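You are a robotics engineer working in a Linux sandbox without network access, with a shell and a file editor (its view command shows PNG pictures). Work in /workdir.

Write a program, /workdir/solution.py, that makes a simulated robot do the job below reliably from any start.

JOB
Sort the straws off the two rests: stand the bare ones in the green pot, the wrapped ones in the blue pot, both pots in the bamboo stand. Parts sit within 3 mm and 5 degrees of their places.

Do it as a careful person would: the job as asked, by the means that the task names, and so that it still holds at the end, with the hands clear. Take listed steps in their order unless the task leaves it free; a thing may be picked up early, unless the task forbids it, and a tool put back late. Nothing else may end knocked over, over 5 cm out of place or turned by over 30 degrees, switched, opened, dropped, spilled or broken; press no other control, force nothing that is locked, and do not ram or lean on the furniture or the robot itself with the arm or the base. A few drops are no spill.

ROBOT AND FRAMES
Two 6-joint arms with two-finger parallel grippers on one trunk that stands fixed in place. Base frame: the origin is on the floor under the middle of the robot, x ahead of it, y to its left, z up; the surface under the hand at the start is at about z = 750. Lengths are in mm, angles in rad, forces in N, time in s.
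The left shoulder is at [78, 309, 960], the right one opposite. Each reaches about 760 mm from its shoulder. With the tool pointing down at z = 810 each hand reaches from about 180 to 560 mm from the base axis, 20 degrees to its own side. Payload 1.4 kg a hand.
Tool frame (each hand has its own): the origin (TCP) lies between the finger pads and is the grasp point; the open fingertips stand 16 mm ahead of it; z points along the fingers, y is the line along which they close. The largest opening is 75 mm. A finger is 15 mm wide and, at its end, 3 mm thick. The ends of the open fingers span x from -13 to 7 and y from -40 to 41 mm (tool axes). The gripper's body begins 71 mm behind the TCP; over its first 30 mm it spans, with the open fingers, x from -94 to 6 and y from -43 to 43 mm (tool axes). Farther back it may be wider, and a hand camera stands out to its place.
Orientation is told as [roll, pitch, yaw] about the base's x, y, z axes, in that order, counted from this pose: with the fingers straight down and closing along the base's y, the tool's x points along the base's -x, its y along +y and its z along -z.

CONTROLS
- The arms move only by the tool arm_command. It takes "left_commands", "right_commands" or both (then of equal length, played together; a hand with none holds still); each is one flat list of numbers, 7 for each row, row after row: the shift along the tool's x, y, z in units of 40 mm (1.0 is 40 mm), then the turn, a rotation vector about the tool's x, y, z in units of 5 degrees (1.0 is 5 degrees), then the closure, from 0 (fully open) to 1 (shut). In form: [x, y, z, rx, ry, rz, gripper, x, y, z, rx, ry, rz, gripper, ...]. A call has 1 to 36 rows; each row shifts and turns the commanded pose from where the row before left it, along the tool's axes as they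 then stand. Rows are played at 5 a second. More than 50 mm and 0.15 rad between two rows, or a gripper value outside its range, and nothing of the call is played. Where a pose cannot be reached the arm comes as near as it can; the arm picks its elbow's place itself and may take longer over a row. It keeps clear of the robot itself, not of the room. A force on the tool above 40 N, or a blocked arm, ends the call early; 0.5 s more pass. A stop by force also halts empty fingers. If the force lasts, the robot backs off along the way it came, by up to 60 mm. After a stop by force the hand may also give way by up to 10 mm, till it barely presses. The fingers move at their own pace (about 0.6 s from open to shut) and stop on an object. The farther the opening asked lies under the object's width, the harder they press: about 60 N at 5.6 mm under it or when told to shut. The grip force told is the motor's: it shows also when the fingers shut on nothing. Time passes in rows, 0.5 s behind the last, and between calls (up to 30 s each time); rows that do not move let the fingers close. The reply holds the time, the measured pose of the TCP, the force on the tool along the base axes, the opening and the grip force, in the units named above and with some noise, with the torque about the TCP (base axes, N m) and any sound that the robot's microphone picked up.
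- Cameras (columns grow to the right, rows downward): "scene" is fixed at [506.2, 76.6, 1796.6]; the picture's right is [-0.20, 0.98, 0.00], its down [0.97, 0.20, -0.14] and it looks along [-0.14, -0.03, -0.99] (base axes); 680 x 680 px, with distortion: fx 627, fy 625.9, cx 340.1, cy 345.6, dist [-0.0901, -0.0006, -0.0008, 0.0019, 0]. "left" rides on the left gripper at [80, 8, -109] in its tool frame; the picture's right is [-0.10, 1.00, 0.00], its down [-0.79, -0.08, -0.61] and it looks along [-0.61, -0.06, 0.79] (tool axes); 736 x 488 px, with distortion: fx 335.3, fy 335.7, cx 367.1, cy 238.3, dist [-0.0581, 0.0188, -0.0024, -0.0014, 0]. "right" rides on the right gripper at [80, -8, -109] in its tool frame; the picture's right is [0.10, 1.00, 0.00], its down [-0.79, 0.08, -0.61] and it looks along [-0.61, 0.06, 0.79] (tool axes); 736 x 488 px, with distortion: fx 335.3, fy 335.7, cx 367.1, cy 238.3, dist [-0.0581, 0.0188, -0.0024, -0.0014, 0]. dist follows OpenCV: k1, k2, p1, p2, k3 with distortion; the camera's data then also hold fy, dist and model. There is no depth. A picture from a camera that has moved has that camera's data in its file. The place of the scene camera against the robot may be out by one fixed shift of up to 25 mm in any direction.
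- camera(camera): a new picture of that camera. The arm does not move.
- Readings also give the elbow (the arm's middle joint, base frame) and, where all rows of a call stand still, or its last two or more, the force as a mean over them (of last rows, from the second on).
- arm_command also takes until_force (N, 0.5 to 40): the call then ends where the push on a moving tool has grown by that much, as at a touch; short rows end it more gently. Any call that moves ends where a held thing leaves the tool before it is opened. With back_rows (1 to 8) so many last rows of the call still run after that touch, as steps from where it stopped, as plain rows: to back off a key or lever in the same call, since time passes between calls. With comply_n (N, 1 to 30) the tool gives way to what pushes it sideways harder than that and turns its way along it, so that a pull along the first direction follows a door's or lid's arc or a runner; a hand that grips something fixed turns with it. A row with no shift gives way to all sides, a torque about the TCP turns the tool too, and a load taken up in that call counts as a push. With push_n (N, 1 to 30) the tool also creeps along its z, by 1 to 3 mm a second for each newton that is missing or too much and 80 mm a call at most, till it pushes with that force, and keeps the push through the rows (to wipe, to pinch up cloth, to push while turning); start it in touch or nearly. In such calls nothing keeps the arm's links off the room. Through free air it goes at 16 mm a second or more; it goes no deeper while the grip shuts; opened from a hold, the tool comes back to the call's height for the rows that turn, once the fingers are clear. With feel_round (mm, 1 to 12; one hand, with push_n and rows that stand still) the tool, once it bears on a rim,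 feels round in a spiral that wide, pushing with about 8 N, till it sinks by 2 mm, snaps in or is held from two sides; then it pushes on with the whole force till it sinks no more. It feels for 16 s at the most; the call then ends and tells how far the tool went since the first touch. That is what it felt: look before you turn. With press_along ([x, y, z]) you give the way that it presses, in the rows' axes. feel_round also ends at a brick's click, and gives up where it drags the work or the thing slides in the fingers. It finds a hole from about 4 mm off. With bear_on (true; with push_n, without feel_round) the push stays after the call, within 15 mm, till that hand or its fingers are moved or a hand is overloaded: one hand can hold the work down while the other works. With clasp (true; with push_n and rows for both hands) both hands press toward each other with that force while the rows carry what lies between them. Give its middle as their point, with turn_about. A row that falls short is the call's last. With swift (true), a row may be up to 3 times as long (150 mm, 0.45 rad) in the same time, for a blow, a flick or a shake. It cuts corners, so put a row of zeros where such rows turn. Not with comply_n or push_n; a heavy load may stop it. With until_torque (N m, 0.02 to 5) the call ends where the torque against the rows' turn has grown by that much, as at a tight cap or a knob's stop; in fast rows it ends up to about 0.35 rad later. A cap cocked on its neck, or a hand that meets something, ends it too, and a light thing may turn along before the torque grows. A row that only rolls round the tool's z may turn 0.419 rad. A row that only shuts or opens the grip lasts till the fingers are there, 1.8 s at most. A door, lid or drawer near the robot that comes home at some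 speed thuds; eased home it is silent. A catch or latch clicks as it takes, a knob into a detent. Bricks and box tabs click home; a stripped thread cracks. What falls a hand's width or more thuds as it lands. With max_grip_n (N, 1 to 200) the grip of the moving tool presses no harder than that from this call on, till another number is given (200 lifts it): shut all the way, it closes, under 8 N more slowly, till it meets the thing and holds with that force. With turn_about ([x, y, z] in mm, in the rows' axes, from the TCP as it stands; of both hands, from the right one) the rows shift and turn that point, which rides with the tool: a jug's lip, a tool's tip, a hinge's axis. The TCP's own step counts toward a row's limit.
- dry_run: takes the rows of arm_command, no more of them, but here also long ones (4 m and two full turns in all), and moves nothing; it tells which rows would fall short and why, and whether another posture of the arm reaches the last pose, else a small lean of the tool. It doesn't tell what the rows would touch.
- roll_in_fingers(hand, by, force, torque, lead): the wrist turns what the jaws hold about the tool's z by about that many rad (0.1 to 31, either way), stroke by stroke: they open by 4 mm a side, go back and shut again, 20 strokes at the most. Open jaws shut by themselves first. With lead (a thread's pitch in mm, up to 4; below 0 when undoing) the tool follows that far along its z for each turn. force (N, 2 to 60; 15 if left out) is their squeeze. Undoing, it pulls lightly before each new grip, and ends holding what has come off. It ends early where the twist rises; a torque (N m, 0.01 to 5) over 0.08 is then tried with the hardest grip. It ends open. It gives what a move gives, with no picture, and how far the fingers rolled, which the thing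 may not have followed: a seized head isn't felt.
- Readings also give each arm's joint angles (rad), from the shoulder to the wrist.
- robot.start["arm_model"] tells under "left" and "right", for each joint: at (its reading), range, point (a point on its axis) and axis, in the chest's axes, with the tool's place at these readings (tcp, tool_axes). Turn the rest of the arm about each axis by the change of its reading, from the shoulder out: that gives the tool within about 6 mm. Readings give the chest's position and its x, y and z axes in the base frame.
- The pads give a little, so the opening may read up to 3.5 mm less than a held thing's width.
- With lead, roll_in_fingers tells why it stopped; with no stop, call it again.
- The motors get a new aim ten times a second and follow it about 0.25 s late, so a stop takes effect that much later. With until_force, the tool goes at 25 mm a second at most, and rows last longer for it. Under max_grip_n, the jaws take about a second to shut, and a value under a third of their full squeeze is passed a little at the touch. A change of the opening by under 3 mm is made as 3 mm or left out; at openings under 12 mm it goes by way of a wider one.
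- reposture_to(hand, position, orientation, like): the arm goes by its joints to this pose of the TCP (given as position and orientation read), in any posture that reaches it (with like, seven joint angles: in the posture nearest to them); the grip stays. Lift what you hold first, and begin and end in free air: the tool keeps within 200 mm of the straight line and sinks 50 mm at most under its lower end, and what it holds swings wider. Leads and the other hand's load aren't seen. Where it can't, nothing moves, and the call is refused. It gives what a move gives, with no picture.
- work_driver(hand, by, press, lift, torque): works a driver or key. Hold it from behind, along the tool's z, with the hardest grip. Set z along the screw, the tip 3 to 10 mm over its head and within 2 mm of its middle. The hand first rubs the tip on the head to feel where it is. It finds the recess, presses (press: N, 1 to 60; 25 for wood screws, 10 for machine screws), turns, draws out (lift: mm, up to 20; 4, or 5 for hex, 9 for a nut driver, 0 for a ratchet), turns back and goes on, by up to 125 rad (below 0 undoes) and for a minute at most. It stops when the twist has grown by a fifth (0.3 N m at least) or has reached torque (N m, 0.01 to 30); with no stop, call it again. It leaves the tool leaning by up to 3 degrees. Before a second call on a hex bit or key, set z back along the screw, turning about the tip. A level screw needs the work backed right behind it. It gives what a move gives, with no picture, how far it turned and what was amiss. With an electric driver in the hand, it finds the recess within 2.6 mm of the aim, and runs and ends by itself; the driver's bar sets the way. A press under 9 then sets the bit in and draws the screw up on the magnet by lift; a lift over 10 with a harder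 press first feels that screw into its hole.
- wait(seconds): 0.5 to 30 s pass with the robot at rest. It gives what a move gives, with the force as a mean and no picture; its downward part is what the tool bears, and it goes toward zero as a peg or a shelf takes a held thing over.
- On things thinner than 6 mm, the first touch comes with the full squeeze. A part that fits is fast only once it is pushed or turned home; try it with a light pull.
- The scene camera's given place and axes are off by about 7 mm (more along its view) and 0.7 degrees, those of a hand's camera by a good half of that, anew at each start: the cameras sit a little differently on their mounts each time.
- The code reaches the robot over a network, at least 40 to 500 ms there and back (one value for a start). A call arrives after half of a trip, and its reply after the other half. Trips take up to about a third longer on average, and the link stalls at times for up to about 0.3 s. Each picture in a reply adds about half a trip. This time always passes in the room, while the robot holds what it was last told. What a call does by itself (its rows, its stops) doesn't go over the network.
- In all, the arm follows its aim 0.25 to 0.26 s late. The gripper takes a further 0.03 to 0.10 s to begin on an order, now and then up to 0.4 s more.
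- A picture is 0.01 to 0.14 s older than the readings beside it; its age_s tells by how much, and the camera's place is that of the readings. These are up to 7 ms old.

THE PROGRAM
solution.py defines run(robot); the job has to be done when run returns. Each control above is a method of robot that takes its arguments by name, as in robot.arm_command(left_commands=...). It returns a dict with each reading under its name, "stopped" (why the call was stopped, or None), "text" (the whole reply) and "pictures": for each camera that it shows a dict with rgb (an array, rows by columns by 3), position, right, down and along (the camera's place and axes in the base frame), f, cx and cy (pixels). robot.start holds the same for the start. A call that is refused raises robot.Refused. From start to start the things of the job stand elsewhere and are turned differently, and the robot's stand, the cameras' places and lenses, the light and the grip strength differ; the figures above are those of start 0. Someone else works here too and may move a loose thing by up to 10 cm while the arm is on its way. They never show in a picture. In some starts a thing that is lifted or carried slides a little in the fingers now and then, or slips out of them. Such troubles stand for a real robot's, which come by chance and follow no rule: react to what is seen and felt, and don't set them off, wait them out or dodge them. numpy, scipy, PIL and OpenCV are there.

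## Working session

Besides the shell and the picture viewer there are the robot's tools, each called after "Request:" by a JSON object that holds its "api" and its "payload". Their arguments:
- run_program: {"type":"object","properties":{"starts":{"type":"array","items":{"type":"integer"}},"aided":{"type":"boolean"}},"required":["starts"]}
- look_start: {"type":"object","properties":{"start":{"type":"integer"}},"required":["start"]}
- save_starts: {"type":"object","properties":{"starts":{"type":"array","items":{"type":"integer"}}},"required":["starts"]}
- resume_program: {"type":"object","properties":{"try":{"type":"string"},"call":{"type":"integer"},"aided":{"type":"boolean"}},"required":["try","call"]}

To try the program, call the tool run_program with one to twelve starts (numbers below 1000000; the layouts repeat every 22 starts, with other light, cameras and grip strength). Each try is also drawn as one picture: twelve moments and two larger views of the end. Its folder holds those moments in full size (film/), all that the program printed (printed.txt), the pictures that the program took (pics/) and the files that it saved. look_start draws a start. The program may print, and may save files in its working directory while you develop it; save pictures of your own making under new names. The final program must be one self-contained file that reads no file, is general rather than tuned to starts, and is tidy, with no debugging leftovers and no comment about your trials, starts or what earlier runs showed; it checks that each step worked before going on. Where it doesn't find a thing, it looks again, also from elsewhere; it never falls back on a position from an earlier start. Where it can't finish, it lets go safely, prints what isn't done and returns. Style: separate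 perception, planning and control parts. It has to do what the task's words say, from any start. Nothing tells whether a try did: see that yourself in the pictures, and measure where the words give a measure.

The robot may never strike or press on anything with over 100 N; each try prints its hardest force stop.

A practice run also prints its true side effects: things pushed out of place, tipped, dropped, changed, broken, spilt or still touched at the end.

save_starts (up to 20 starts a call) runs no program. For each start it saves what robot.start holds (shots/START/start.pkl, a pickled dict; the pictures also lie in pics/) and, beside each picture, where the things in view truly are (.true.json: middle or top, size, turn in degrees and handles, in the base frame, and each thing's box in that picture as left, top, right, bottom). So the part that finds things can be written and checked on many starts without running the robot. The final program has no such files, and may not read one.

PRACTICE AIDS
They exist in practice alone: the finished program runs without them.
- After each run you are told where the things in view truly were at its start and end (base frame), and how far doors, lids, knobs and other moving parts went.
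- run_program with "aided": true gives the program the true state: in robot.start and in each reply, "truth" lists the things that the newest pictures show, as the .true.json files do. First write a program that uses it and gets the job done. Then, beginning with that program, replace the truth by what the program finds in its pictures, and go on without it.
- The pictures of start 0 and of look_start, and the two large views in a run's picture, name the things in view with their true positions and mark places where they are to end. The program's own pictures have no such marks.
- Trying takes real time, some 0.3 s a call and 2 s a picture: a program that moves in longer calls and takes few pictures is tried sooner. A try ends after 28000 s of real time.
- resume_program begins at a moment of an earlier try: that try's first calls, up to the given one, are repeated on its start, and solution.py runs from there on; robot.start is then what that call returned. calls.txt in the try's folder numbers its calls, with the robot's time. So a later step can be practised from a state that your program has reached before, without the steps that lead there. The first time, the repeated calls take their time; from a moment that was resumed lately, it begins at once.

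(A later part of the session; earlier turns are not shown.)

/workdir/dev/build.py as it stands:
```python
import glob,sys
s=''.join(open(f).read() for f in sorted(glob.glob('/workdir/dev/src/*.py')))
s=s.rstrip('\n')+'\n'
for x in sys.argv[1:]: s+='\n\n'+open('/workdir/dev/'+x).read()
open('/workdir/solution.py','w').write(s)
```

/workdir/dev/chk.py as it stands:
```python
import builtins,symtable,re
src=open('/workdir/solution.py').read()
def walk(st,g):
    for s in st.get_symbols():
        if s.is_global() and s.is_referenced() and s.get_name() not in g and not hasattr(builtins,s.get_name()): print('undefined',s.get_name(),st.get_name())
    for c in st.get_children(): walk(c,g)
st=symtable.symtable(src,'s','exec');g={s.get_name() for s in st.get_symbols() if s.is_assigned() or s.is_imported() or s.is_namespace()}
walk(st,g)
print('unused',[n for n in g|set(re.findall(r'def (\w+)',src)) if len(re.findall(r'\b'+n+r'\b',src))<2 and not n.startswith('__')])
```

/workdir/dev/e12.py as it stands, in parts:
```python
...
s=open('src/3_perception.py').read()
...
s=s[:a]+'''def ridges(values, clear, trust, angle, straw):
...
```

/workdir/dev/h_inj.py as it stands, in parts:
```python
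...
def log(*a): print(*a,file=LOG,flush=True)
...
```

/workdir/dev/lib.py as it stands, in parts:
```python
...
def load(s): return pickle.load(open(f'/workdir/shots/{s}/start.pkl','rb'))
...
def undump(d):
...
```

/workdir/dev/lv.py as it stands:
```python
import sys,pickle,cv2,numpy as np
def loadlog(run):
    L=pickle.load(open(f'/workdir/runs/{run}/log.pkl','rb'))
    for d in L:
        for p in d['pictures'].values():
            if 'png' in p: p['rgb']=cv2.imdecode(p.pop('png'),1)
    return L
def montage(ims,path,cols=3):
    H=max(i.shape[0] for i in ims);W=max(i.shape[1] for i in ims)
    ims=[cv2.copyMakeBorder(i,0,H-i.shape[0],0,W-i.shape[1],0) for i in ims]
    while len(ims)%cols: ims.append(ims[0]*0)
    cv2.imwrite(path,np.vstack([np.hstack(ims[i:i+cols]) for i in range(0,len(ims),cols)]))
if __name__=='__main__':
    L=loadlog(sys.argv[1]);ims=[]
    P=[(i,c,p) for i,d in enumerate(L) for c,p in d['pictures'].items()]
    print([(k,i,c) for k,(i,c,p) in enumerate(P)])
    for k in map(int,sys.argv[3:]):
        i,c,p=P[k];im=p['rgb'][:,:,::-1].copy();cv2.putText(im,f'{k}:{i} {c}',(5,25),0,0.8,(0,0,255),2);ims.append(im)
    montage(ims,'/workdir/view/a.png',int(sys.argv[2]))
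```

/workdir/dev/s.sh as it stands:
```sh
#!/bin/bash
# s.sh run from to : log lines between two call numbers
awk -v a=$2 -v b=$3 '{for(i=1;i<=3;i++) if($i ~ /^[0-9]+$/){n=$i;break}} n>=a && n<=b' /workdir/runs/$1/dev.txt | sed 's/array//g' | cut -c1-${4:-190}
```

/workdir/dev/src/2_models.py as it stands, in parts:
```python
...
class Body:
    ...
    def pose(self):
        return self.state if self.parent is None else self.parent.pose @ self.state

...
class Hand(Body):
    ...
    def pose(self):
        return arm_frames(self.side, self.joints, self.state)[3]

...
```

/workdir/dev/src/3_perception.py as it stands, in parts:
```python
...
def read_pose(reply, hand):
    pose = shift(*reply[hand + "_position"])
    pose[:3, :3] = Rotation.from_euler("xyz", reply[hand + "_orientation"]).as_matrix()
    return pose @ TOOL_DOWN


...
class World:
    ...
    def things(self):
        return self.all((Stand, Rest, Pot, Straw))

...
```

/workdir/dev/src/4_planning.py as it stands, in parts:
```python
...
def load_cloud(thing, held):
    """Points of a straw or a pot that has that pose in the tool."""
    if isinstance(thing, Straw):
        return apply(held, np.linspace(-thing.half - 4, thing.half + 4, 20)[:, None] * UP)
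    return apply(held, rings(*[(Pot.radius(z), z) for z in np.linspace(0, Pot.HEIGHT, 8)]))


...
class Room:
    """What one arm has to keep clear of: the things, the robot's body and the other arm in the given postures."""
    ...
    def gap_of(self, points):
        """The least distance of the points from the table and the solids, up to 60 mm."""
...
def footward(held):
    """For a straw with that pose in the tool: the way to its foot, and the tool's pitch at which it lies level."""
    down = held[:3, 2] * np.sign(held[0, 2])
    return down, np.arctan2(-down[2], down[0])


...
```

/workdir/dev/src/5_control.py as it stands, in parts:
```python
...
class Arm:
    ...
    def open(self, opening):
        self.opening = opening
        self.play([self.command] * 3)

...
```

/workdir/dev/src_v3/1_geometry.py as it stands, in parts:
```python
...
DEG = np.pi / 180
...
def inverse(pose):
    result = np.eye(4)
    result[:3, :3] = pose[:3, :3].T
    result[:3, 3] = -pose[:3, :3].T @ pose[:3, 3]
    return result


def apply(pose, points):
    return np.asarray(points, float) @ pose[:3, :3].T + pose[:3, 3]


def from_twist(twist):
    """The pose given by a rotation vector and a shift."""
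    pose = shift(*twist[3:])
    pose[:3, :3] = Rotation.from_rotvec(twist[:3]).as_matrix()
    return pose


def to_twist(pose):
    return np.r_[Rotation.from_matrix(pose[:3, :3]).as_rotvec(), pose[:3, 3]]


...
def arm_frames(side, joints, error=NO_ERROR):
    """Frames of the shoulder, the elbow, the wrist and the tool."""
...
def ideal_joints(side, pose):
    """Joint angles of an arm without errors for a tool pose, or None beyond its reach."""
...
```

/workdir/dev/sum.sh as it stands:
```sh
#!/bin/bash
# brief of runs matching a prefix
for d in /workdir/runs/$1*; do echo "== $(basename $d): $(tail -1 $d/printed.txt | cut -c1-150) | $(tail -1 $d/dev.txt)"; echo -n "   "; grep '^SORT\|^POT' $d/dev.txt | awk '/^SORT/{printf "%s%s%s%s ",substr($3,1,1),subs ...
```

```bash
cd /workdir/dev; cat > t29.py <<'E'
from lib import *
import os,re
rows=[]
for run in sorted(os.listdir('/workdir/runs')):
    if run<sys.argv[1]: continue
    lines=open(f'/workdir/runs/{run}/dev.txt').read().split('\n');L=pickle.load(open(f'/workdir/runs/{run}/log.pkl','rb'))
    for l in lines:
        m=re.match(r'\s+(\d+) (left|right) .*lean (-?[\d.]+)',l)
        if not m: continue
        i=int(m[1])
        if not L[i-1]['pictures']: continue
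        k=i-1;J=[j for j in range(k-5,k) if 'max_grip_n' in L[j]['args']]
        if not J: continue
        j=J[0];w=undump(L[k]['world']);s=next(x for x in w.things() if isinstance(x.parent,Hand));l0=footward(s.state)[1]/DEG;h=s.parent;n=h.name
        d=float(m[3])-l0
        P=[read_pose(L[q],n) for q in (j-1,j,j+1)]
        tw=to_twist(inverse(P[0])@P[1]);
        # commanded path
        room=Room(w,h,7);pts=load_cloud(s,s.state);g=[];corr=h.pose@inverse(read_pose(L[k-1],n))
        for q in range(j+2,k):
            c=L[q]['args'].get(n+'_commands')
            if not c: continue
            T=read_pose(L[q-1],n)
            for r in np.array(c).reshape(-1,7):
                T=T@from_twist(np.r_[r[3:6]*5*DEG,r[:3]*40]);jj=ideal_joints(h.side,T)
                if jj is not None: g.append(room.gap_of(apply(arm_frames(h.side,jj,h.state)[3],pts)))
        g=np.array(g+[99]);dz=P[1][2,3]-P[0][2,3]
        rows.append((d,l0,dz,tw[1]/DEG,g.min(),g.argmin()/len(g),s.half-np.linalg.norm(s.state[:3,3]),L[j][n+'_finger_force'],L[j][n+'_grip_width'],L[k-1][n+'_finger_force'],L[k-1][n+'_grip_width']))
        if abs(d)>2.7: print(run,i,s.name[0],np.round(rows[-1],1))
R=np.array(rows);print(len(R));print(np.percentile(R,[0,10,50,90,100],axis=0).round(1));ok=abs(R[:,0])<20;print(np.corrcoef(R[ok].T)[0].round(2))
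E
python t29.py 009
```

```text
009_start23 44 b [ 3.1 -0.1 -1.3 -0.1 33.3  0.2 18.5  8.8  6.5  8.7  6.5]
009_start28 125 b [10.1 14.7 -2.7 -0.3  4.6  0.9 21.5  8.8  6.6  9.   6.6]
009_start28 286 w [ 5.  19.7 -0.2 -0.1  3.4  0.9 24.4 39.6  6.6 39.   6.6]
009_start39 399 w [-3.  15.2 -0.1  0.   6.3  0.9 29.1 23.1  6.5 22.8  6.5]
009_start42 206 w [ 3.2 10.  -1.6 -0.3 19.9  0.7 22.8  4.8  7.1  5.1  7.1]
010_start49 91 b [ 7.  19.9  0.3 -0.3  5.4  0.9 19.5  8.5  6.5  9.2  6.5]
010_start50 240 w [ 4.9  9.9 -0.4  0.  43.4  0.6 24.7 39.4  6.3 39.7  6.3]
010_start54 104 b [-3.5 25.2 -1.  -0.7  7.9  0.9 20.9  7.2  6.5  7.   6.5]
010_start55 281 w [52.9 20.5  1.2 -0.2  4.5  0.9 28.3 11.1  7.  10.7  7. ]
010_start61 207 w [ 5.2  9.9 -0.3  0.   4.2  0.9 22.9 40.9  6.3 41.3  6.3]
011_start66 152 b [-5.7  9.9 -0.3  0.   8.4  0.9 19.8 19.9  6.1 19.6  6.1]
011_start71 96 b [ 3.9 20.  -0.8 -0.3  6.7  0.9 19.9 11.5  6.6 11.3  6.6]
011_start77 241 b [ 6.  19.9 -0.2 -0.3  4.9  0.9 42.9  9.3  6.1  9.3  6.1]
011_start77 261 b [ 6.2 20.  -1.2  0.   6.2  0.9 45.   8.7  6.1  8.5  6.1]
011_start77 320 w [ 6.6 14.9 -1.5 -0.2 32.4  0.5 30.2 43.3  6.5 43.7  6.5]
210
[[-5.7 -0.5 -4.  -0.7  0.6  0.1 15.4  0.   5.9  0.   5.9]
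 [-0.5  0.3 -2.3 -0.4  3.9  0.5 18.5  7.   6.3  7.   6.3]
 [-0.  14.9 -0.7 -0.1  6.   0.9 22.6  9.4  6.5  9.5  6.5]
 [ 1.5 20.2  0.8  0.1 29.8  0.9 29.9 40.   7.  39.7  7. ]
 [52.9 25.5  3.   0.6 51.7  0.9 64.  47.8  7.8 48.2  7.8]]
[ 1.   -0.01 -0.06 -0.08  0.08 -0.09  0.04  0.03 -0.05  0.04 -0.04]
```

```bash
cd /workdir/dev; rm -f held.pkl; python build.py harness.py; python chk.py
```

```text
undefined inject run
unused ['sys']
```

Request:
{"api": "run_program", "payload": {"starts": [88,89,90,91,92,93,94,95,96,97,98]}}

```text
start 88: the program ran to its end; ended at 665 s after 294 calls; force stops 0; side effects: none; picture: runs/012_start88/film.png
truly, at the start (base frame, mm): green paper pot middle [578.0, -66.0, 824.0], turned 13.0 degrees; bare straw middle [428.0, 243.0, 771.0], turned -88.0 degrees; bare straw middle [418.0, 336.0, 771.0], turned -88.0 degrees; bare straw middle [465.0, -221.0, 771.0], turned -101.0 degrees; bare straw middle [447.0, -312.0, 771.0], turned -101.0 degrees; bare straw middle [420.0, 181.0, 772.0], turned -88.0 degrees; bare straw middle [469.0, -253.0, 771.0], turned -101.0 degrees; bare straw middle [413.0, 273.0, 771.0], turned -88.0 degrees; blue paper pot middle [633.0, 70.0, 824.0], turned -74.0 degrees; sleeved straw middle [425.0, 305.0, 772.0], turned -88.0 degrees; sleeved straw middle [456.0, -346.0, 772.0], turned -101.0 degrees; sleeved straw middle [422.0, 212.0, 772.0], turned -88.0 degrees; sleeved straw middle [486.0, -194.0, 772.0], turned -101.0 degrees; sleeved straw middle [463.0, -284.0, 772.0], turned -101.0 degrees; bamboo stand middle [445.0, 20.0, 765.0], turned -90.0 degrees; straw rest middle [421.0, 258.0, 761.0], turned -88.0 degrees
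truly, at the end (base frame, mm): green paper pot middle [446.0, -42.0, 832.0], turned 23.0 degrees; bare straw middle [460.0, -51.0, 856.0], turned -122.0 degrees; bare straw middle [468.0, -51.0, 860.0], turned -113.0 degrees; bare straw middle [451.0, -29.0, 859.0], turned -46.0 degrees; bare straw middle [450.0, -23.0, 858.0], turned -63.0 degrees; bare straw middle [436.0, -62.0, 858.0], turned -126.0 degrees; bare straw middle [440.0, -27.0, 856.0], turned -58.0 degrees; bare straw middle [443.0, -66.0, 859.0], turned -97.0 degrees; blue paper pot middle [446.0, 84.0, 832.0], turned -72.0 degrees; sleeved straw middle [470.0, 80.0, 869.0], turned -111.0 degrees; sleeved straw middle [421.0, 85.0, 870.0], turned -55.0 degrees; sleeved straw middle [462.0, 75.0, 865.0], turned -113.0 degrees; sleeved straw middle [429.0, 82.0, 868.0], turned -63.0 degrees; sleeved straw middle [430.0, 71.0, 866.0], turned -61.0 degrees; straw rest middle [421.0, 258.0, 761.0], turned -88.0 degrees
Done.

start 89: the program ran to its end; ended at 670 s after 307 calls; force stops 0; side effects: none; picture: runs/012_start89/film.png
truly, at the start (base frame, mm): green paper pot middle [686.0, -57.0, 824.0], turned 60.0 degrees; bare straw middle [424.0, 193.0, 771.0], turned -89.0 degrees; bare straw middle [416.0, 286.0, 771.0], turned -89.0 degrees; bare straw middle [471.0, -308.0, 771.0], turned -75.0 degrees; bare straw middle [495.0, -397.0, 771.0], turned -75.0 degrees; bare straw middle [415.0, 131.0, 772.0], turned -89.0 degrees; bare straw middle [488.0, -335.0, 771.0], turned -75.0 degrees; bare straw middle [409.0, 224.0, 771.0], turned -89.0 degrees; blue paper pot middle [633.0, 74.0, 824.0], turned 47.0 degrees; sleeved straw middle [422.0, 255.0, 772.0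], turned -89.0 degrees; sleeved straw middle [517.0, -423.0, 772.0], turned -75.0 degrees; sleeved straw middle [417.0, 162.0, 772.0], turned -89.0 degrees; sleeved straw middle [477.0, -274.0, 772.0], turned -75.0 degrees; sleeved straw middle [497.0, -365.0, 772.0], turned -75.0 degrees; bamboo stand middle [445.0, -30.0, 765.0], turned -90.0 degrees; straw rest middle [417.0, 208.0, 761.0], turned -89.0 degrees
truly, at the end (base frame, mm): green paper pot middle [445.0, -93.0, 832.0], turned 66.0 degrees; bare straw middle [428.0, -85.0, 857.0], turned -124.0 degrees; bare straw middle [418.0, -100.0, 861.0], turned -114.0 degrees; bare straw middle [464.0, -81.0, 860.0], turned -46.0 degrees; bare straw middle [460.0, -88.0, 856.0], turned -61.0 degrees; bare straw middle [433.0, -78.0, 861.0], turned -113.0 degrees; bare straw middle [466.0, -93.0, 859.0], turned -58.0 degrees; bare straw middle [432.0, -70.0, 861.0], turned -112.0 degrees; blue paper pot middle [443.0, 33.0, 832.0], turned 38.0 degrees; sleeved straw middle [449.0, 14.0, 866.0], turned -128.0 degrees; sleeved straw middle [458.0, 33.0, 868.0], turned -73.0 degrees; sleeved straw middle [455.0, 26.0, 869.0], turned -126.0 degrees; sleeved straw middle [469.0, 30.0, 870.0], turned -68.0 degrees; sleeved straw middle [461.0, 21.0, 867.0], turned -37.0 degrees; straw rest middle [490.0, -351.0, 761.0], turned -75.0 degrees
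Done.

start 90: the program ran to its end; ended at 666 s after 325 calls; force stops 0; side effects: none; picture: runs/012_start90/film.png
truly, at the start (base frame, mm): green paper pot middle [569.0, -91.0, 824.0], turned 127.0 degrees; bare straw middle [412.0, 224.0, 771.0], turned -89.0 degrees; bare straw middle [405.0, 317.0, 771.0], turned -89.0 degrees; bare straw middle [485.0, -295.0, 771.0], turned -109.0 degrees; bare straw middle [454.0, -382.0, 771.0], turned -109.0 degrees; bare straw middle [402.0, 162.0, 771.0], turned -89.0 degrees; bare straw middle [484.0, -327.0, 771.0], turned -109.0 degrees; bare straw middle [398.0, 255.0, 771.0], turned -89.0 degrees; blue paper pot middle [627.0, 36.0, 824.0], turned -156.0 degrees; sleeved straw middle [411.0, 286.0, 772.0], turned -89.0 degrees; sleeved straw middle [458.0, -416.0, 772.0], turned -109.0 degrees; sleeved straw middle [405.0, 193.0, 772.0], turned -89.0 degrees; sleeved straw middle [509.0, -270.0, 772.0], turned -109.0 degrees; sleeved straw middle [474.0, -356.0, 772.0], turned -109.0 degrees; bamboo stand middle [395.0, -30.0, 765.0], turned -90.0 degrees; straw rest middle [406.0, 239.0, 761.0], turned -89.0 degrees
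truly, at the end (base frame, mm): green paper pot middle [394.0, -94.0, 832.0], turned 134.0 degrees; bare straw middle [405.0, -108.0, 857.0], turned -119.0 degrees; bare straw middle [418.0, -99.0, 861.0], turned -115.0 degrees; bare straw middle [410.0, -86.0, 858.0], turned -40.0 degrees; bare straw middle [417.0, -90.0, 859.0], turned -65.0 degrees; bare straw middle [414.0, -105.0, 860.0], turned -108.0 degrees; bare straw middle [408.0, -79.0, 859.0], turned -67.0 degrees; bare straw middle [393.0, -111.0, 857.0], turned -124.0 degrees; blue paper pot middle [395.0, 33.0, 832.0], turned -178.0 degrees; sleeved straw middle [399.0, 12.0, 867.0], turned -140.0 degrees; sleeved straw middle [418.0, 24.0, 870.0], turned -94.0 degrees; sleeved straw middle [404.0, 18.0, 865.0], turned -138.0 degrees; sleeved straw middle [391.0, 14.0, 866.0], turned -97.0 degrees; sleeved straw middle [413.0, 17.0, 869.0], turned -91.0 degrees; straw rest middle [476.0, -341.0, 761.0], turned -109.0 degrees; straw rest middle [406.0, 239.0, 761.0], turned -89.0 degrees
Done.

start 91: the program ran to its end; ended at 610 s after 277 calls; force stops 0; side effects: none; picture: runs/012_start91/film.png
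truly, at the start (base frame, mm): green paper pot middle [563.0, -171.0, 824.0], turned -171.0 degrees; bare straw middle [481.0, 180.0, 771.0], turned -87.0 degrees; bare straw middle [469.0, 272.0, 771.0], turned -87.0 degrees; bare straw middle [424.0, -328.0, 771.0], turned -89.0 degrees; bare straw middle [426.0, -421.0, 771.0], turned -89.0 degrees; bare straw middle [474.0, 117.0, 771.0], turned -87.0 degrees; bare straw middle [434.0, -358.0, 771.0], turned -89.0 degrees; bare straw middle [465.0, 210.0, 771.0], turned -87.0 degrees; blue paper pot middle [695.0, -21.0, 824.0], turned 58.0 degrees; sleeved straw middle [476.0, 242.0, 772.0], turned -87.0 degrees; sleeved straw middle [441.0, -451.0, 772.0], turned -89.0 degrees; sleeved straw middle [475.0, 148.0, 772.0], turned -87.0 degrees; sleeved straw middle [438.0, -296.0, 772.0], turned -89.0 degrees; sleeved straw middle [435.0, -389.0, 772.0], turned -89.0 degrees; bamboo stand middle [445.0, -80.0, 765.0], turned -90.0 degrees; straw rest middle [473.0, 195.0, 761.0], turned -87.0 degrees
truly, at the end (base frame, mm): green paper pot middle [444.0, -143.0, 832.0], turned -164.0 degrees; bare straw middle [445.0, -159.0, 857.0], turned -141.0 degrees; bare straw middle [439.0, -125.0, 857.0], turned -139.0 degrees; bare straw middle [465.0, -131.0, 860.0], turned -65.0 degrees; bare straw middle [457.0, -134.0, 856.0], turned -67.0 degrees; bare straw middle [439.0, -151.0, 858.0], turned -131.0 degrees; bare straw middle [447.0, -122.0, 858.0], turned -86.0 degrees; bare straw middle [440.0, -165.0, 859.0], turned -135.0 degrees; blue paper pot middle [443.0, -17.0, 832.0], turned 35.0 degrees; sleeved straw middle [454.0, -31.0, 865.0], turned -139.0 degrees; sleeved straw middle [448.0, -35.0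, 866.0], turned -97.0 degrees; sleeved straw middle [475.0, 148.0, 772.0], turned -87.0 degrees; sleeved straw middle [438.0, -296.0, 772.0], turned -89.0 degrees; sleeved straw middle [464.0, -33.0, 870.0], turned -108.0 degrees; straw rest middle [432.0, -374.0, 761.0], turned -89.0 degrees
Not done: 2 wrapped straw(s) not found.

start 92: the program ran to its end; ended at 690 s after 287 calls; force stops 0; side effects: none; picture: runs/012_start92/film.png
truly, at the start (base frame, mm): green paper pot middle [589.0, -145.0, 824.0], turned 82.0 degrees; bare straw middle [429.0, 179.0, 771.0], turned -91.0 degrees; bare straw middle [425.0, 272.0, 771.0], turned -91.0 degrees; bare straw middle [424.0, -357.0, 771.0], turned -90.0 degrees; bare straw middle [423.0, -450.0, 771.0], turned -90.0 degrees; bare straw middle [416.0, 117.0, 771.0], turned -91.0 degrees; bare straw middle [433.0, -388.0, 771.0], turned -90.0 degrees; bare straw middle [415.0, 210.0, 771.0], turned -91.0 degrees; blue paper pot middle [579.0, -26.0, 824.0], turned -92.0 degrees; sleeved straw middle [429.0, 241.0, 772.0], turned -91.0 degrees; sleeved straw middle [438.0, -481.0, 772.0], turned -90.0 degrees; sleeved straw middle [420.0, 148.0, 772.0], turned -91.0 degrees; sleeved straw middle [438.0, -326.0, 772.0], turned -90.0 degrees; sleeved straw middle [434.0, -419.0, 772.0], turned -90.0 degrees; straw rest middle [423.0, 195.0, 761.0], turned -91.0 degrees; bamboo stand middle [395.0, -80.0, 765.0], turned -90.0 degrees
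truly, at the end (base frame, mm): green paper pot middle [396.0, -143.0, 832.0], turned 105.0 degrees; bare straw middle [412.0, -156.0, 858.0], turned -97.0 degrees; bare straw middle [418.0, -128.0, 861.0], turned -106.0 degrees; bare straw middle [413.0, -148.0, 860.0], turned -45.0 degrees; bare straw middle [410.0, -141.0, 861.0], turned -52.0 degrees; bare straw middle [417.0, -138.0, 859.0], turned -93.0 degrees; bare straw middle [409.0, -134.0, 857.0], turned -66.0 degrees; bare straw middle [404.0, -160.0, 857.0], turned -101.0 degrees; blue paper pot middle [395.0, -18.0, 832.0], turned -85.0 degrees; sleeved straw middle [408.0, -34.0, 866.0], turned -112.0 degrees; sleeved straw middle [413.0, -8.0, 866.0], turned -63.0 degrees; sleeved straw middle [410.0, -27.0, 868.0], turned -115.0 degrees; sleeved straw middle [412.0, 4.0, 871.0], turned -54.0 degrees; sleeved straw middle [418.0, -21.0, 869.0], turned -49.0 degrees; straw rest middle [431.0, -404.0, 761.0], turned -90.0 degrees
Done.

start 93: the program ran to its end; ended at 573 s after 257 calls; force stops 0; side effects: none; picture: runs/012_start93/film.png
truly, at the start (base frame, mm): green paper pot middle [648.0, -75.0, 824.0], turned 127.0 degrees; bare straw middle [545.0, 234.0, 771.0], turned -93.0 degrees; bare straw middle [544.0, 327.0, 771.0], turned -93.0 degrees; bare straw middle [495.0, -295.0, 771.0], turned -96.0 degrees; bare straw middle [485.0, -388.0, 771.0], turned -96.0 degrees; bare straw middle [531.0, 172.0, 771.0], turned -93.0 degrees; bare straw middle [501.0, -327.0, 771.0], turned -96.0 degrees; bare straw middle [532.0, 265.0, 771.0], turned -93.0 degrees; blue paper pot middle [712.0, 56.0, 824.0], turned -99.0 degrees; sleeved straw middle [547.0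, 296.0, 772.0], turned -93.0 degrees; sleeved straw middle [497.0, -420.0, 772.0], turned -96.0 degrees; sleeved straw middle [536.0, 203.0, 772.0], turned -93.0 degrees; sleeved straw middle [513.0, -266.0, 772.0], turned -96.0 degrees; sleeved straw middle [499.0, -358.0, 772.0], turned -96.0 degrees; straw rest middle [540.0, 249.0, 761.0], turned -93.0 degrees; straw rest middle [497.0, -342.0, 761.0], turned -96.0 degrees
truly, at the end (base frame, mm): green paper pot middle [648.0, -75.0, 824.0], turned 127.0 degrees; bare straw middle [545.0, 234.0, 771.0], turned -93.0 degrees; bare straw middle [544.0, 327.0, 771.0], turned -93.0 degrees; bare straw middle [667.0, -86.0, 851.0], turned -68.0 degrees; bare straw middle [671.0, -79.0, 851.0], turned -72.0 degrees; bare straw middle [531.0, 173.0, 771.0], turned -93.0 degrees; bare straw middle [672.0, -65.0, 853.0], turned -68.0 degrees; bare straw middle [661.0, -79.0, 851.0], turned -124.0 degrees; blue paper pot middle [560.0, 124.0, 797.0], turned -140.0 degrees; sleeved straw middle [547.0, 296.0, 772.0], turned -93.0 degrees; sleeved straw middle [497.0, -420.0, 772.0], turned -96.0 degrees; sleeved straw middle [536.0, 203.0, 772.0], turned -93.0 degrees; sleeved straw middle [513.0, -266.0, 772.0], turned -96.0 degrees; sleeved straw middle [499.0, -358.0, 772.0], turned -96.0 degrees; straw rest middle [497.0, -342.0, 761.0], turned -96.0 degrees
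Trouble: the blue pot is not where it was
Trouble: the blue pot cannot be found
Trouble: the blue pot cannot be found
Trouble: the blue pot cannot be found
Trouble: the blue pot cannot be found
Trouble: the blue pot cannot be found
Trouble: the blue pot cannot be found
Trouble: the blue pot cannot be found
Trouble: the blue pot cannot be found
Not done: a wrapped straw is not in its pot; a wrapped straw is not in its pot; a wrapped straw is not in its pot; a bare straw is not in its pot; a wrapped straw is not in its pot; a bare straw is not in its pot; a wrapped straw is not in its pot; a bare straw is not in its pot; the green pot is not in the stand; the blue pot is not in the stand; the result could not be checked.

start 94: the program ran to its end; ended at 820 s after 398 calls; force stops 0; side effects: none; picture: runs/012_start94/film.png
truly, at the start (base frame, mm): green paper pot middle [631.0, -262.0, 824.0], turned 39.0 degrees; bare straw middle [483.0, 135.0, 771.0], turned -92.0 degrees; bare straw middle [480.0, 228.0, 771.0], turned -92.0 degrees; bare straw middle [487.0, -415.0, 771.0], turned -71.0 degrees; bare straw middle [517.0, -503.0, 771.0], turned -71.0 degrees; bare straw middle [470.0, 73.0, 771.0], turned -92.0 degrees; bare straw middle [507.0, -441.0, 771.0], turned -71.0 degrees; bare straw middle [470.0, 167.0, 771.0], turned -92.0 degrees; blue paper pot middle [734.0, -100.0, 824.0], turned 34.0 degrees; sleeved straw middle [484.0, 197.0, 772.0], turned -92.0 degrees; sleeved straw middle [541.0, -527.0, 772.0], turned -71.0 degrees; sleeved straw middle [474.0, 104.0, 772.0], turned -92.0 degrees; sleeved straw middle [491.0, -380.0, 772.0], turned -71.0 degrees; sleeved straw middle [517.0, -470.0, 772.0], turned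 -71.0 degrees; straw rest middle [477.0, 151.0, 761.0], turned -92.0 degrees; straw rest middle [509.0, -456.0, 761.0], turned -71.0 degrees
truly, at the end (base frame, mm): green paper pot middle [494.0, -193.0, 832.0], turned 13.0 degrees; bare straw middle [511.0, -178.0, 858.0], turned -164.0 degrees; bare straw middle [470.0, -193.0, 860.0], turned -165.0 degrees; bare straw middle [511.0, -203.0, 858.0], turned -107.0 degrees; bare straw middle [505.0, -198.0, 857.0], turned -127.0 degrees; bare straw middle [500.0, -172.0, 858.0], turned -169.0 degrees; bare straw middle [511.0, -193.0, 857.0], turned -124.0 degrees; bare straw middle [480.0, -179.0, 857.0], turned -132.0 degrees; blue paper pot middle [494.0, -69.0, 832.0], turned 26.0 degrees; sleeved straw middle [517.0, -66.0, 868.0], turned -136.0 degrees; sleeved straw middle [496.0, -89.0, 866.0], turned -102.0 degrees; sleeved straw middle [513.0, -74.0, 866.0], turned -130.0 degrees; sleeved straw middle [468.0, -71.0, 869.0], turned -93.0 degrees; sleeved straw middle [511.0, -88.0, 869.0], turned -97.0 degrees; straw rest middle [509.0, -457.0, 761.0], turned -71.0 degrees
Done.

start 95: the program ran to its end; ended at 757 s after 326 calls; force stops 0; side effects: none; picture: runs/012_start95/film.png
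truly, at the start (base frame, mm): green paper pot middle [541.0, -33.0, 824.0], turned 179.0 degrees; bare straw middle [423.0, 230.0, 771.0], turned -92.0 degrees; bare straw middle [419.0, 323.0, 771.0], turned -92.0 degrees; bare straw middle [461.0, -229.0, 771.0], turned -87.0 degrees; bare straw middle [466.0, -322.0, 771.0], turned -87.0 degrees; bare straw middle [411.0, 168.0, 771.0], turned -92.0 degrees; bare straw middle [472.0, -259.0, 771.0], turned -87.0 degrees; bare straw middle [410.0, 261.0, 771.0], turned -92.0 degrees; blue paper pot middle [553.0, 81.0, 824.0], turned 164.0 degrees; sleeved straw middle [424.0, 292.0, 772.0], turned -92.0 degrees; sleeved straw middle [482.0, -352.0, 772.0], turned -87.0 degrees; sleeved straw middle [415.0, 199.0, 772.0], turned -92.0 degrees; sleeved straw middle [474.0, -197.0, 772.0], turned -87.0 degrees; sleeved straw middle [474.0, -290.0, 772.0], turned -87.0 degrees; straw rest middle [470.0, -275.0, 761.0], turned -87.0 degrees; bamboo stand middle [395.0, -30.0, 765.0], turned -90.0 degrees
truly, at the end (base frame, mm): green paper pot middle [393.0, -94.0, 832.0], turned 176.0 degrees; bare straw middle [406.0, -109.0, 858.0], turned -120.0 degrees; bare straw middle [391.0, -113.0, 857.0], turned -125.0 degrees; bare straw middle [409.0, -84.0, 858.0], turned -65.0 degrees; bare straw middle [406.0, -77.0, 859.0], turned -56.0 degrees; bare straw middle [409.0, -94.0, 856.0], turned -121.0 degrees; bare straw middle [403.0, -71.0, 860.0], turned -53.0 degrees; bare straw middle [414.0, -110.0, 860.0], turned -131.0 degrees; blue paper pot middle [396.0, 33.0, 832.0], turned 135.0 degrees; sleeved straw middle [409.0, 12.0, 869.0], turned -144.0 degrees; sleeved straw middle [404.0, 54.0, 867.0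], turned -82.0 degrees; sleeved straw middle [413.0, 20.0, 868.0], turned -173.0 degrees; sleeved straw middle [408.0, 47.0, 866.0], turned -78.0 degrees; sleeved straw middle [417.0, 36.0, 866.0], turned -95.0 degrees; straw rest middle [417.0, 245.0, 761.0], turned -92.0 degrees; straw rest middle [470.0, -275.0, 761.0], turned -87.0 degrees
Done.

start 96: the program ran to its end; ended at 763 s after 304 calls; force stops 0; side effects: none; picture: runs/012_start96/film.png
truly, at the start (base frame, mm): green paper pot middle [665.0, -51.0, 824.0], turned 24.0 degrees; bare straw middle [494.0, 283.0, 771.0], turned -85.0 degrees; bare straw middle [480.0, 375.0, 771.0], turned -85.0 degrees; bare straw middle [480.0, -223.0, 771.0], turned -97.0 degrees; bare straw middle [469.0, -315.0, 771.0], turned -97.0 degrees; bare straw middle [489.0, 220.0, 771.0], turned -85.0 degrees; bare straw middle [486.0, -255.0, 771.0], turned -97.0 degrees; bare straw middle [478.0, 312.0, 771.0], turned -85.0 degrees; blue paper pot middle [625.0, 118.0, 824.0], turned -59.0 degrees; sleeved straw middle [488.0, 344.0, 772.0], turned -85.0 degrees; sleeved straw middle [480.0, -348.0, 772.0], turned -97.0 degrees; sleeved straw middle [489.0, 251.0, 772.0], turned -85.0 degrees; sleeved straw middle [499.0, -194.0, 772.0], turned -97.0 degrees; sleeved straw middle [483.0, -286.0, 772.0], turned -97.0 degrees; straw rest middle [487.0, 297.0, 761.0], turned -85.0 degrees; straw rest middle [482.0, -270.0, 761.0], turned -97.0 degrees
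truly, at the end (base frame, mm): green paper pot middle [445.0, -44.0, 832.0], turned 58.0 degrees; bare straw middle [451.0, -35.0, 858.0], turned -100.0 degrees; bare straw middle [449.0, -25.0, 860.0], turned -78.0 degrees; bare straw middle [456.0, -31.0, 857.0], turned -40.0 degrees; bare straw middle [463.0, -28.0, 860.0], turned -32.0 degrees; bare straw middle [455.0, -42.0, 859.0], turned -85.0 degrees; bare straw middle [444.0, -21.0, 859.0], turned -42.0 degrees; bare straw middle [462.0, -48.0, 857.0], turned -83.0 degrees; blue paper pot middle [444.0, 84.0, 832.0], turned -81.0 degrees; sleeved straw middle [471.0, 78.0, 871.0], turned -129.0 degrees; sleeved straw middle [461.0, 97.0, 868.0], turned -77.0 degrees; sleeved straw middle [454.0, 102.0, 866.0], turned -140.0 degrees; sleeved straw middle [453.0, 94.0, 867.0], turned -83.0 degrees; sleeved straw middle [464.0, 89.0, 866.0], turned -90.0 degrees; straw rest middle [482.0, -271.0, 761.0], turned -97.0 degrees
Done.

start 97: the program ran to its end; ended at 640 s after 304 calls; force stops 0; side effects: none; picture: runs/012_start97/film.png
truly, at the start (base frame, mm): green paper pot middle [623.0, -72.0, 824.0], turned 38.0 degrees; bare straw middle [471.0, 280.0, 771.0], turned -89.0 degrees; bare straw middle [462.0, 373.0, 771.0], turned -89.0 degrees; bare straw middle [488.0, -294.0, 771.0], turned -119.0 degrees; bare straw middle [443.0, -375.0, 771.0], turned -119.0 degrees; bare straw middle [462.0, 218.0, 771.0], turned -89.0 degrees; bare straw middle [482.0, -326.0, 771.0], turned -119.0 degrees; bare straw middle [456.0, 311.0, 771.0], turned -89.0 degrees; blue paper pot middle [683.0, 71.0, 824.0], turned 164.0 degrees; sleeved straw middle [468.0, 342.0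, 772.0], turned -89.0 degrees; sleeved straw middle [441.0, -410.0, 772.0], turned -119.0 degrees; sleeved straw middle [464.0, 249.0, 772.0], turned -89.0 degrees; sleeved straw middle [516.0, -274.0, 772.0], turned -119.0 degrees; sleeved straw middle [467.0, -353.0, 772.0], turned -119.0 degrees; straw rest middle [464.0, 296.0, 761.0], turned -89.0 degrees; straw rest middle [472.0, -338.0, 761.0], turned -119.0 degrees
truly, at the end (base frame, mm): green paper pot middle [444.0, -93.0, 832.0], turned 36.0 degrees; bare straw middle [444.0, -116.0, 859.0], turned -136.0 degrees; bare straw middle [450.0, -111.0, 858.0], turned -122.0 degrees; bare straw middle [459.0, -80.0, 859.0], turned -76.0 degrees; bare straw middle [465.0, -84.0, 860.0], turned -75.0 degrees; bare straw middle [453.0, -104.0, 856.0], turned -128.0 degrees; bare straw middle [447.0, -73.0, 858.0], turned -73.0 degrees; bare straw middle [462.0, -98.0, 857.0], turned -113.0 degrees; blue paper pot middle [445.0, 32.0, 832.0], turned 113.0 degrees; sleeved straw middle [459.0, 20.0, 865.0], turned -158.0 degrees; sleeved straw middle [434.0, 8.0, 870.0], turned -115.0 degrees; sleeved straw middle [456.0, 12.0, 869.0], turned -176.0 degrees; sleeved straw middle [448.0, 10.0, 867.0], turned -124.0 degrees; sleeved straw middle [430.0, 47.0, 867.0], turned -95.0 degrees; straw rest middle [472.0, -338.0, 761.0], turned -119.0 degrees; straw rest middle [464.0, 296.0, 761.0], turned -88.0 degrees
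Done.

start 98: the program ran to its end; ended at 1078 s after 496 calls; force stops 0; side effects: none; picture: runs/012_start98/film.png
truly, at the start (base frame, mm): green paper pot middle [630.0, -97.0, 824.0], turned -33.0 degrees; bare straw middle [541.0, 179.0, 771.0], turned -90.0 degrees; bare straw middle [535.0, 272.0, 771.0], turned -90.0 degrees; bare straw middle [557.0, -276.0, 771.0], turned -94.0 degrees; bare straw middle [551.0, -369.0, 771.0], turned -94.0 degrees; bare straw middle [531.0, 117.0, 771.0], turned -90.0 degrees; bare straw middle [565.0, -308.0, 771.0], turned -94.0 degrees; bare straw middle [527.0, 210.0, 771.0], turned -90.0 degrees; blue paper pot middle [726.0, 36.0, 824.0], turned -158.0 degrees; sleeved straw middle [541.0, 241.0, 772.0], turned -90.0 degrees; sleeved straw middle [564.0, -401.0, 772.0], turned -94.0 degrees; sleeved straw middle [534.0, 148.0, 772.0], turned -90.0 degrees; sleeved straw middle [574.0, -246.0, 772.0], turned -94.0 degrees; sleeved straw middle [564.0, -339.0, 772.0], turned -94.0 degrees; straw rest middle [535.0, 195.0, 761.0], turned -90.0 degrees
truly, at the end (base frame, mm): green paper pot middle [495.0, -143.0, 832.0], turned -73.0 degrees; bare straw middle [480.0, -155.0, 858.0], turned -137.0 degrees; bare straw middle [497.0, -168.0, 861.0], turned -174.0 degrees; bare straw middle [486.0, -158.0, 859.0], turned -117.0 degrees; bare straw middle [502.0, -157.0, 856.0], turned -98.0 degrees; bare straw middle [493.0, -161.0, 858.0], turned -158.0 degrees; bare straw middle [509.0, -158.0, 858.0], turned -73.0 degrees; bare straw middle [469.0, -137.0, 862.0], turned -163.0 degrees; blue paper pot middle [496.0, -16.0, 832.0], turned -170.0 degrees; sleeved straw middle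 [486.0, 4.0, 868.0], turned -129.0 degrees; sleeved straw middle [466.0, -15.0, 872.0], turned -100.0 degrees; sleeved straw middle [491.0, 9.0, 870.0], turned -123.0 degrees; sleeved straw middle [481.0, -16.0, 867.0], turned -91.0 degrees; sleeved straw middle [481.0, -3.0, 866.0], turned -111.0 degrees
Trouble: the blue pot is out of reach
Trouble: the blue pot is out of reach
Done.
```

```bash
cd /workdir/dev; ./sum.sh 012 5 | cut -c1-330; ./s.sh 012_start93 60 115 150 | grep -v cand; ./s.sh 012_start91 130 280 150 | grep "STOCK\|stock\|cand\|stray\|SORT"
```

```text
== 012_start88: Done. | cpu 72 calls 294
   lb38 lb38 lb38 lb38 rb38 rb38 rb38 rw44 rw50 rw56 lw38 lw38 Pgr Pbl 
 placed [0.7 0.7 0.4]; placed [1.3 1.5 0.3];
== 012_start89: Done. | cpu 74 calls 307
   lb38 lb38 lb38 lb38 rb38 rb38 rb44 rw50 rw56 rw68 lw38 lw62 lw44 Pgr Pbl 
 placed [ 0.5 -0.5 0.2]; placed [-1.4 0.8 0.2];
== 012_start90: Done. | cpu 80 calls 325
   lb38 lb38 lb38 lb38 rb38 rb38 rb38 rw44 rw44 rw56 lw38 lw38 Pgr Pgr Pbl 
 placed [-1.2 -2. 0.1]; placed [-0.5 -2.5 0.1]; placed [-0. 0.6 0.6];
== 012_start91: Not done: 2 wrapped straw(s) not found. | cpu 87 calls 277
   rb68 rb38 rb68 lb38 lb38 lb38 lb44 rw38 rw44 lw50 Pgr Pbl 
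 stray 152 wrapped straw [ 430.3 -389. 775.7] True ; placed [-1.2 -0.7 0.7]; placed [-1.2 1.3 0.3];
== 012_start92: Done. | cpu 65 calls 287
   lb38 lb38 lb38 lb38 rb38 rb38 rb38 rw38 rw38 rw44 lw38 lw38 Pgr Pbl 
 placed [ 0.8 -1.1 0.2]; placed [-0.1 -0.2 0.3];
== 012_start93: Not done: a wrapped straw is not in its pot; a wrapped straw is not in its pot; a wrapped straw is not in its pot; a bare straw is not in its pot; a w | cpu 56 calls 257
   rb38 rb38 rb44 lb56 lb56 
TROUBLE 103 the blue pot is not where it was;TROUBLE 124 the blue pot cannot be found;TROUBLE 143 the blue pot cannot be found;TROUBLE 162 the blue pot cannot be found;TROUBLE 181 the blue pot cannot be found;
== 012_start94: Done. | cpu 76 calls 398
   Pbr Pgr lb44 lb50 lb50 lb56 rb38 rb44 rb44R rb44 rw44 rw62 lw50 lw62 rw44R rw44 Pgr Pbl 
 placed [2.5 0.9 0.5]; placed [-1.4 0.9 0.6]; placed [-0.6 -0.3 0.3]; placed [-0.5 -1.5 0.3];
== 012_start95: Done. | cpu 78 calls 326
   lb38 lb38 lb38 rb38 rb38 rb38 lb44R lb44 lw38 rw44 rw44 rw44 lw44R lw44 Pgr Pbl 
 placed [-1.3 -1.5 0.3]; placed [1. 1.2 0.4];
== 012_start96: Done. | cpu 71 calls 304
   rb38 rb38 rb38 lb50 lb50 lb50 lb50 lw56 lw56 rw50 rw50 rw56 Pgr Pbl 
 placed [ 0.3 -0.7 0.4]; placed [-1.1 1.3 0.3];
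== 012_start97: Done. | cpu 69 calls 304
   rb38 rb38 rb38 lb38 lb38 lb38 lb38 lw44 lw50 rw44 rw50 rw56 Pgr Pbl 
 placed [-1. -0.9 0.4]; placed [ 0.5 -0.5 0.1];
== 012_start98: Done. | cpu 113 calls 496
   Pbl lb56 lb56 lb56 lb56R lb56 rb62R rb62 rb62R rb62 rb62R rb62 lw56 lw56 lw62R lw62 rw62R rw62 rw62R rw62 rw62R rw62 lw56 Pgr Pbl 
 placed [-3. 0.9 0.3];TROUBLE 254 the blue pot is out of reach;TROUBLE 279 the blue pot is out of reach; placed [ 0.6 -0.6 0.4]; placed [1.2 1.4 0.2];
  61 left *bare_straw=0.90 green_pot=1.00 lean 10.0  
  64 left *bare_straw=1.00 green_pot=1.00 lean 9.9  
SORT 66 right bare straw drop 44  t=19
  68 right rest=1.00 bare_straw=0.96 
  shut 75 6.2 11.5
  79 left *bare_straw=1.00 green_pot=0.95 lean 12.7  
  82 left *bare_straw=0.92 green_pot=0.95 lean 12.7  
SORT 84 left bare straw drop 56  t=21
  87 left rest=1.00 bare_straw=1.00 
  shut 91 6.7 8.6
  95 right *bare_straw=0.96 green_pot=0.93 bare_straw=0.00 lean 19.7  
  98 right *bare_straw=0.93 green_pot=0.96 bare_straw=0.00 lean 19.8  
SORT 100 left bare straw drop 56  t=23
  102 left rest=0.78 blue_pot=0.08 bare_straw=0.04 bare_straw=0.91 
TROUBLE 103 the blue pot is not where it was
RECOVER 103
STOCK 103
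STOCK 144
  cand True 1.9 [ 428. -398.]
  stray 152 wrapped straw [ 430.3 -389.   775.7] True 
  cand True 1.7 [466. 150.]
  cand False 1.2 [442. 530.]
SORT 152 right wrapped straw drop 38  t=37
SORT 169 right wrapped straw drop 44  t=39
SORT 186 left wrapped straw drop 50  t=42
STOCK 202
  cand True 1.6 [466. 150.]
  cand False 0.9 [492. 530.]
STOCK 273
  cand True 1.6 [466. 150.]
  cand False 0.9 [404. 532.]
STOCK 276
  cand True 1.7 [466. 150.]
  cand False 0.9 [404. 532.]
```

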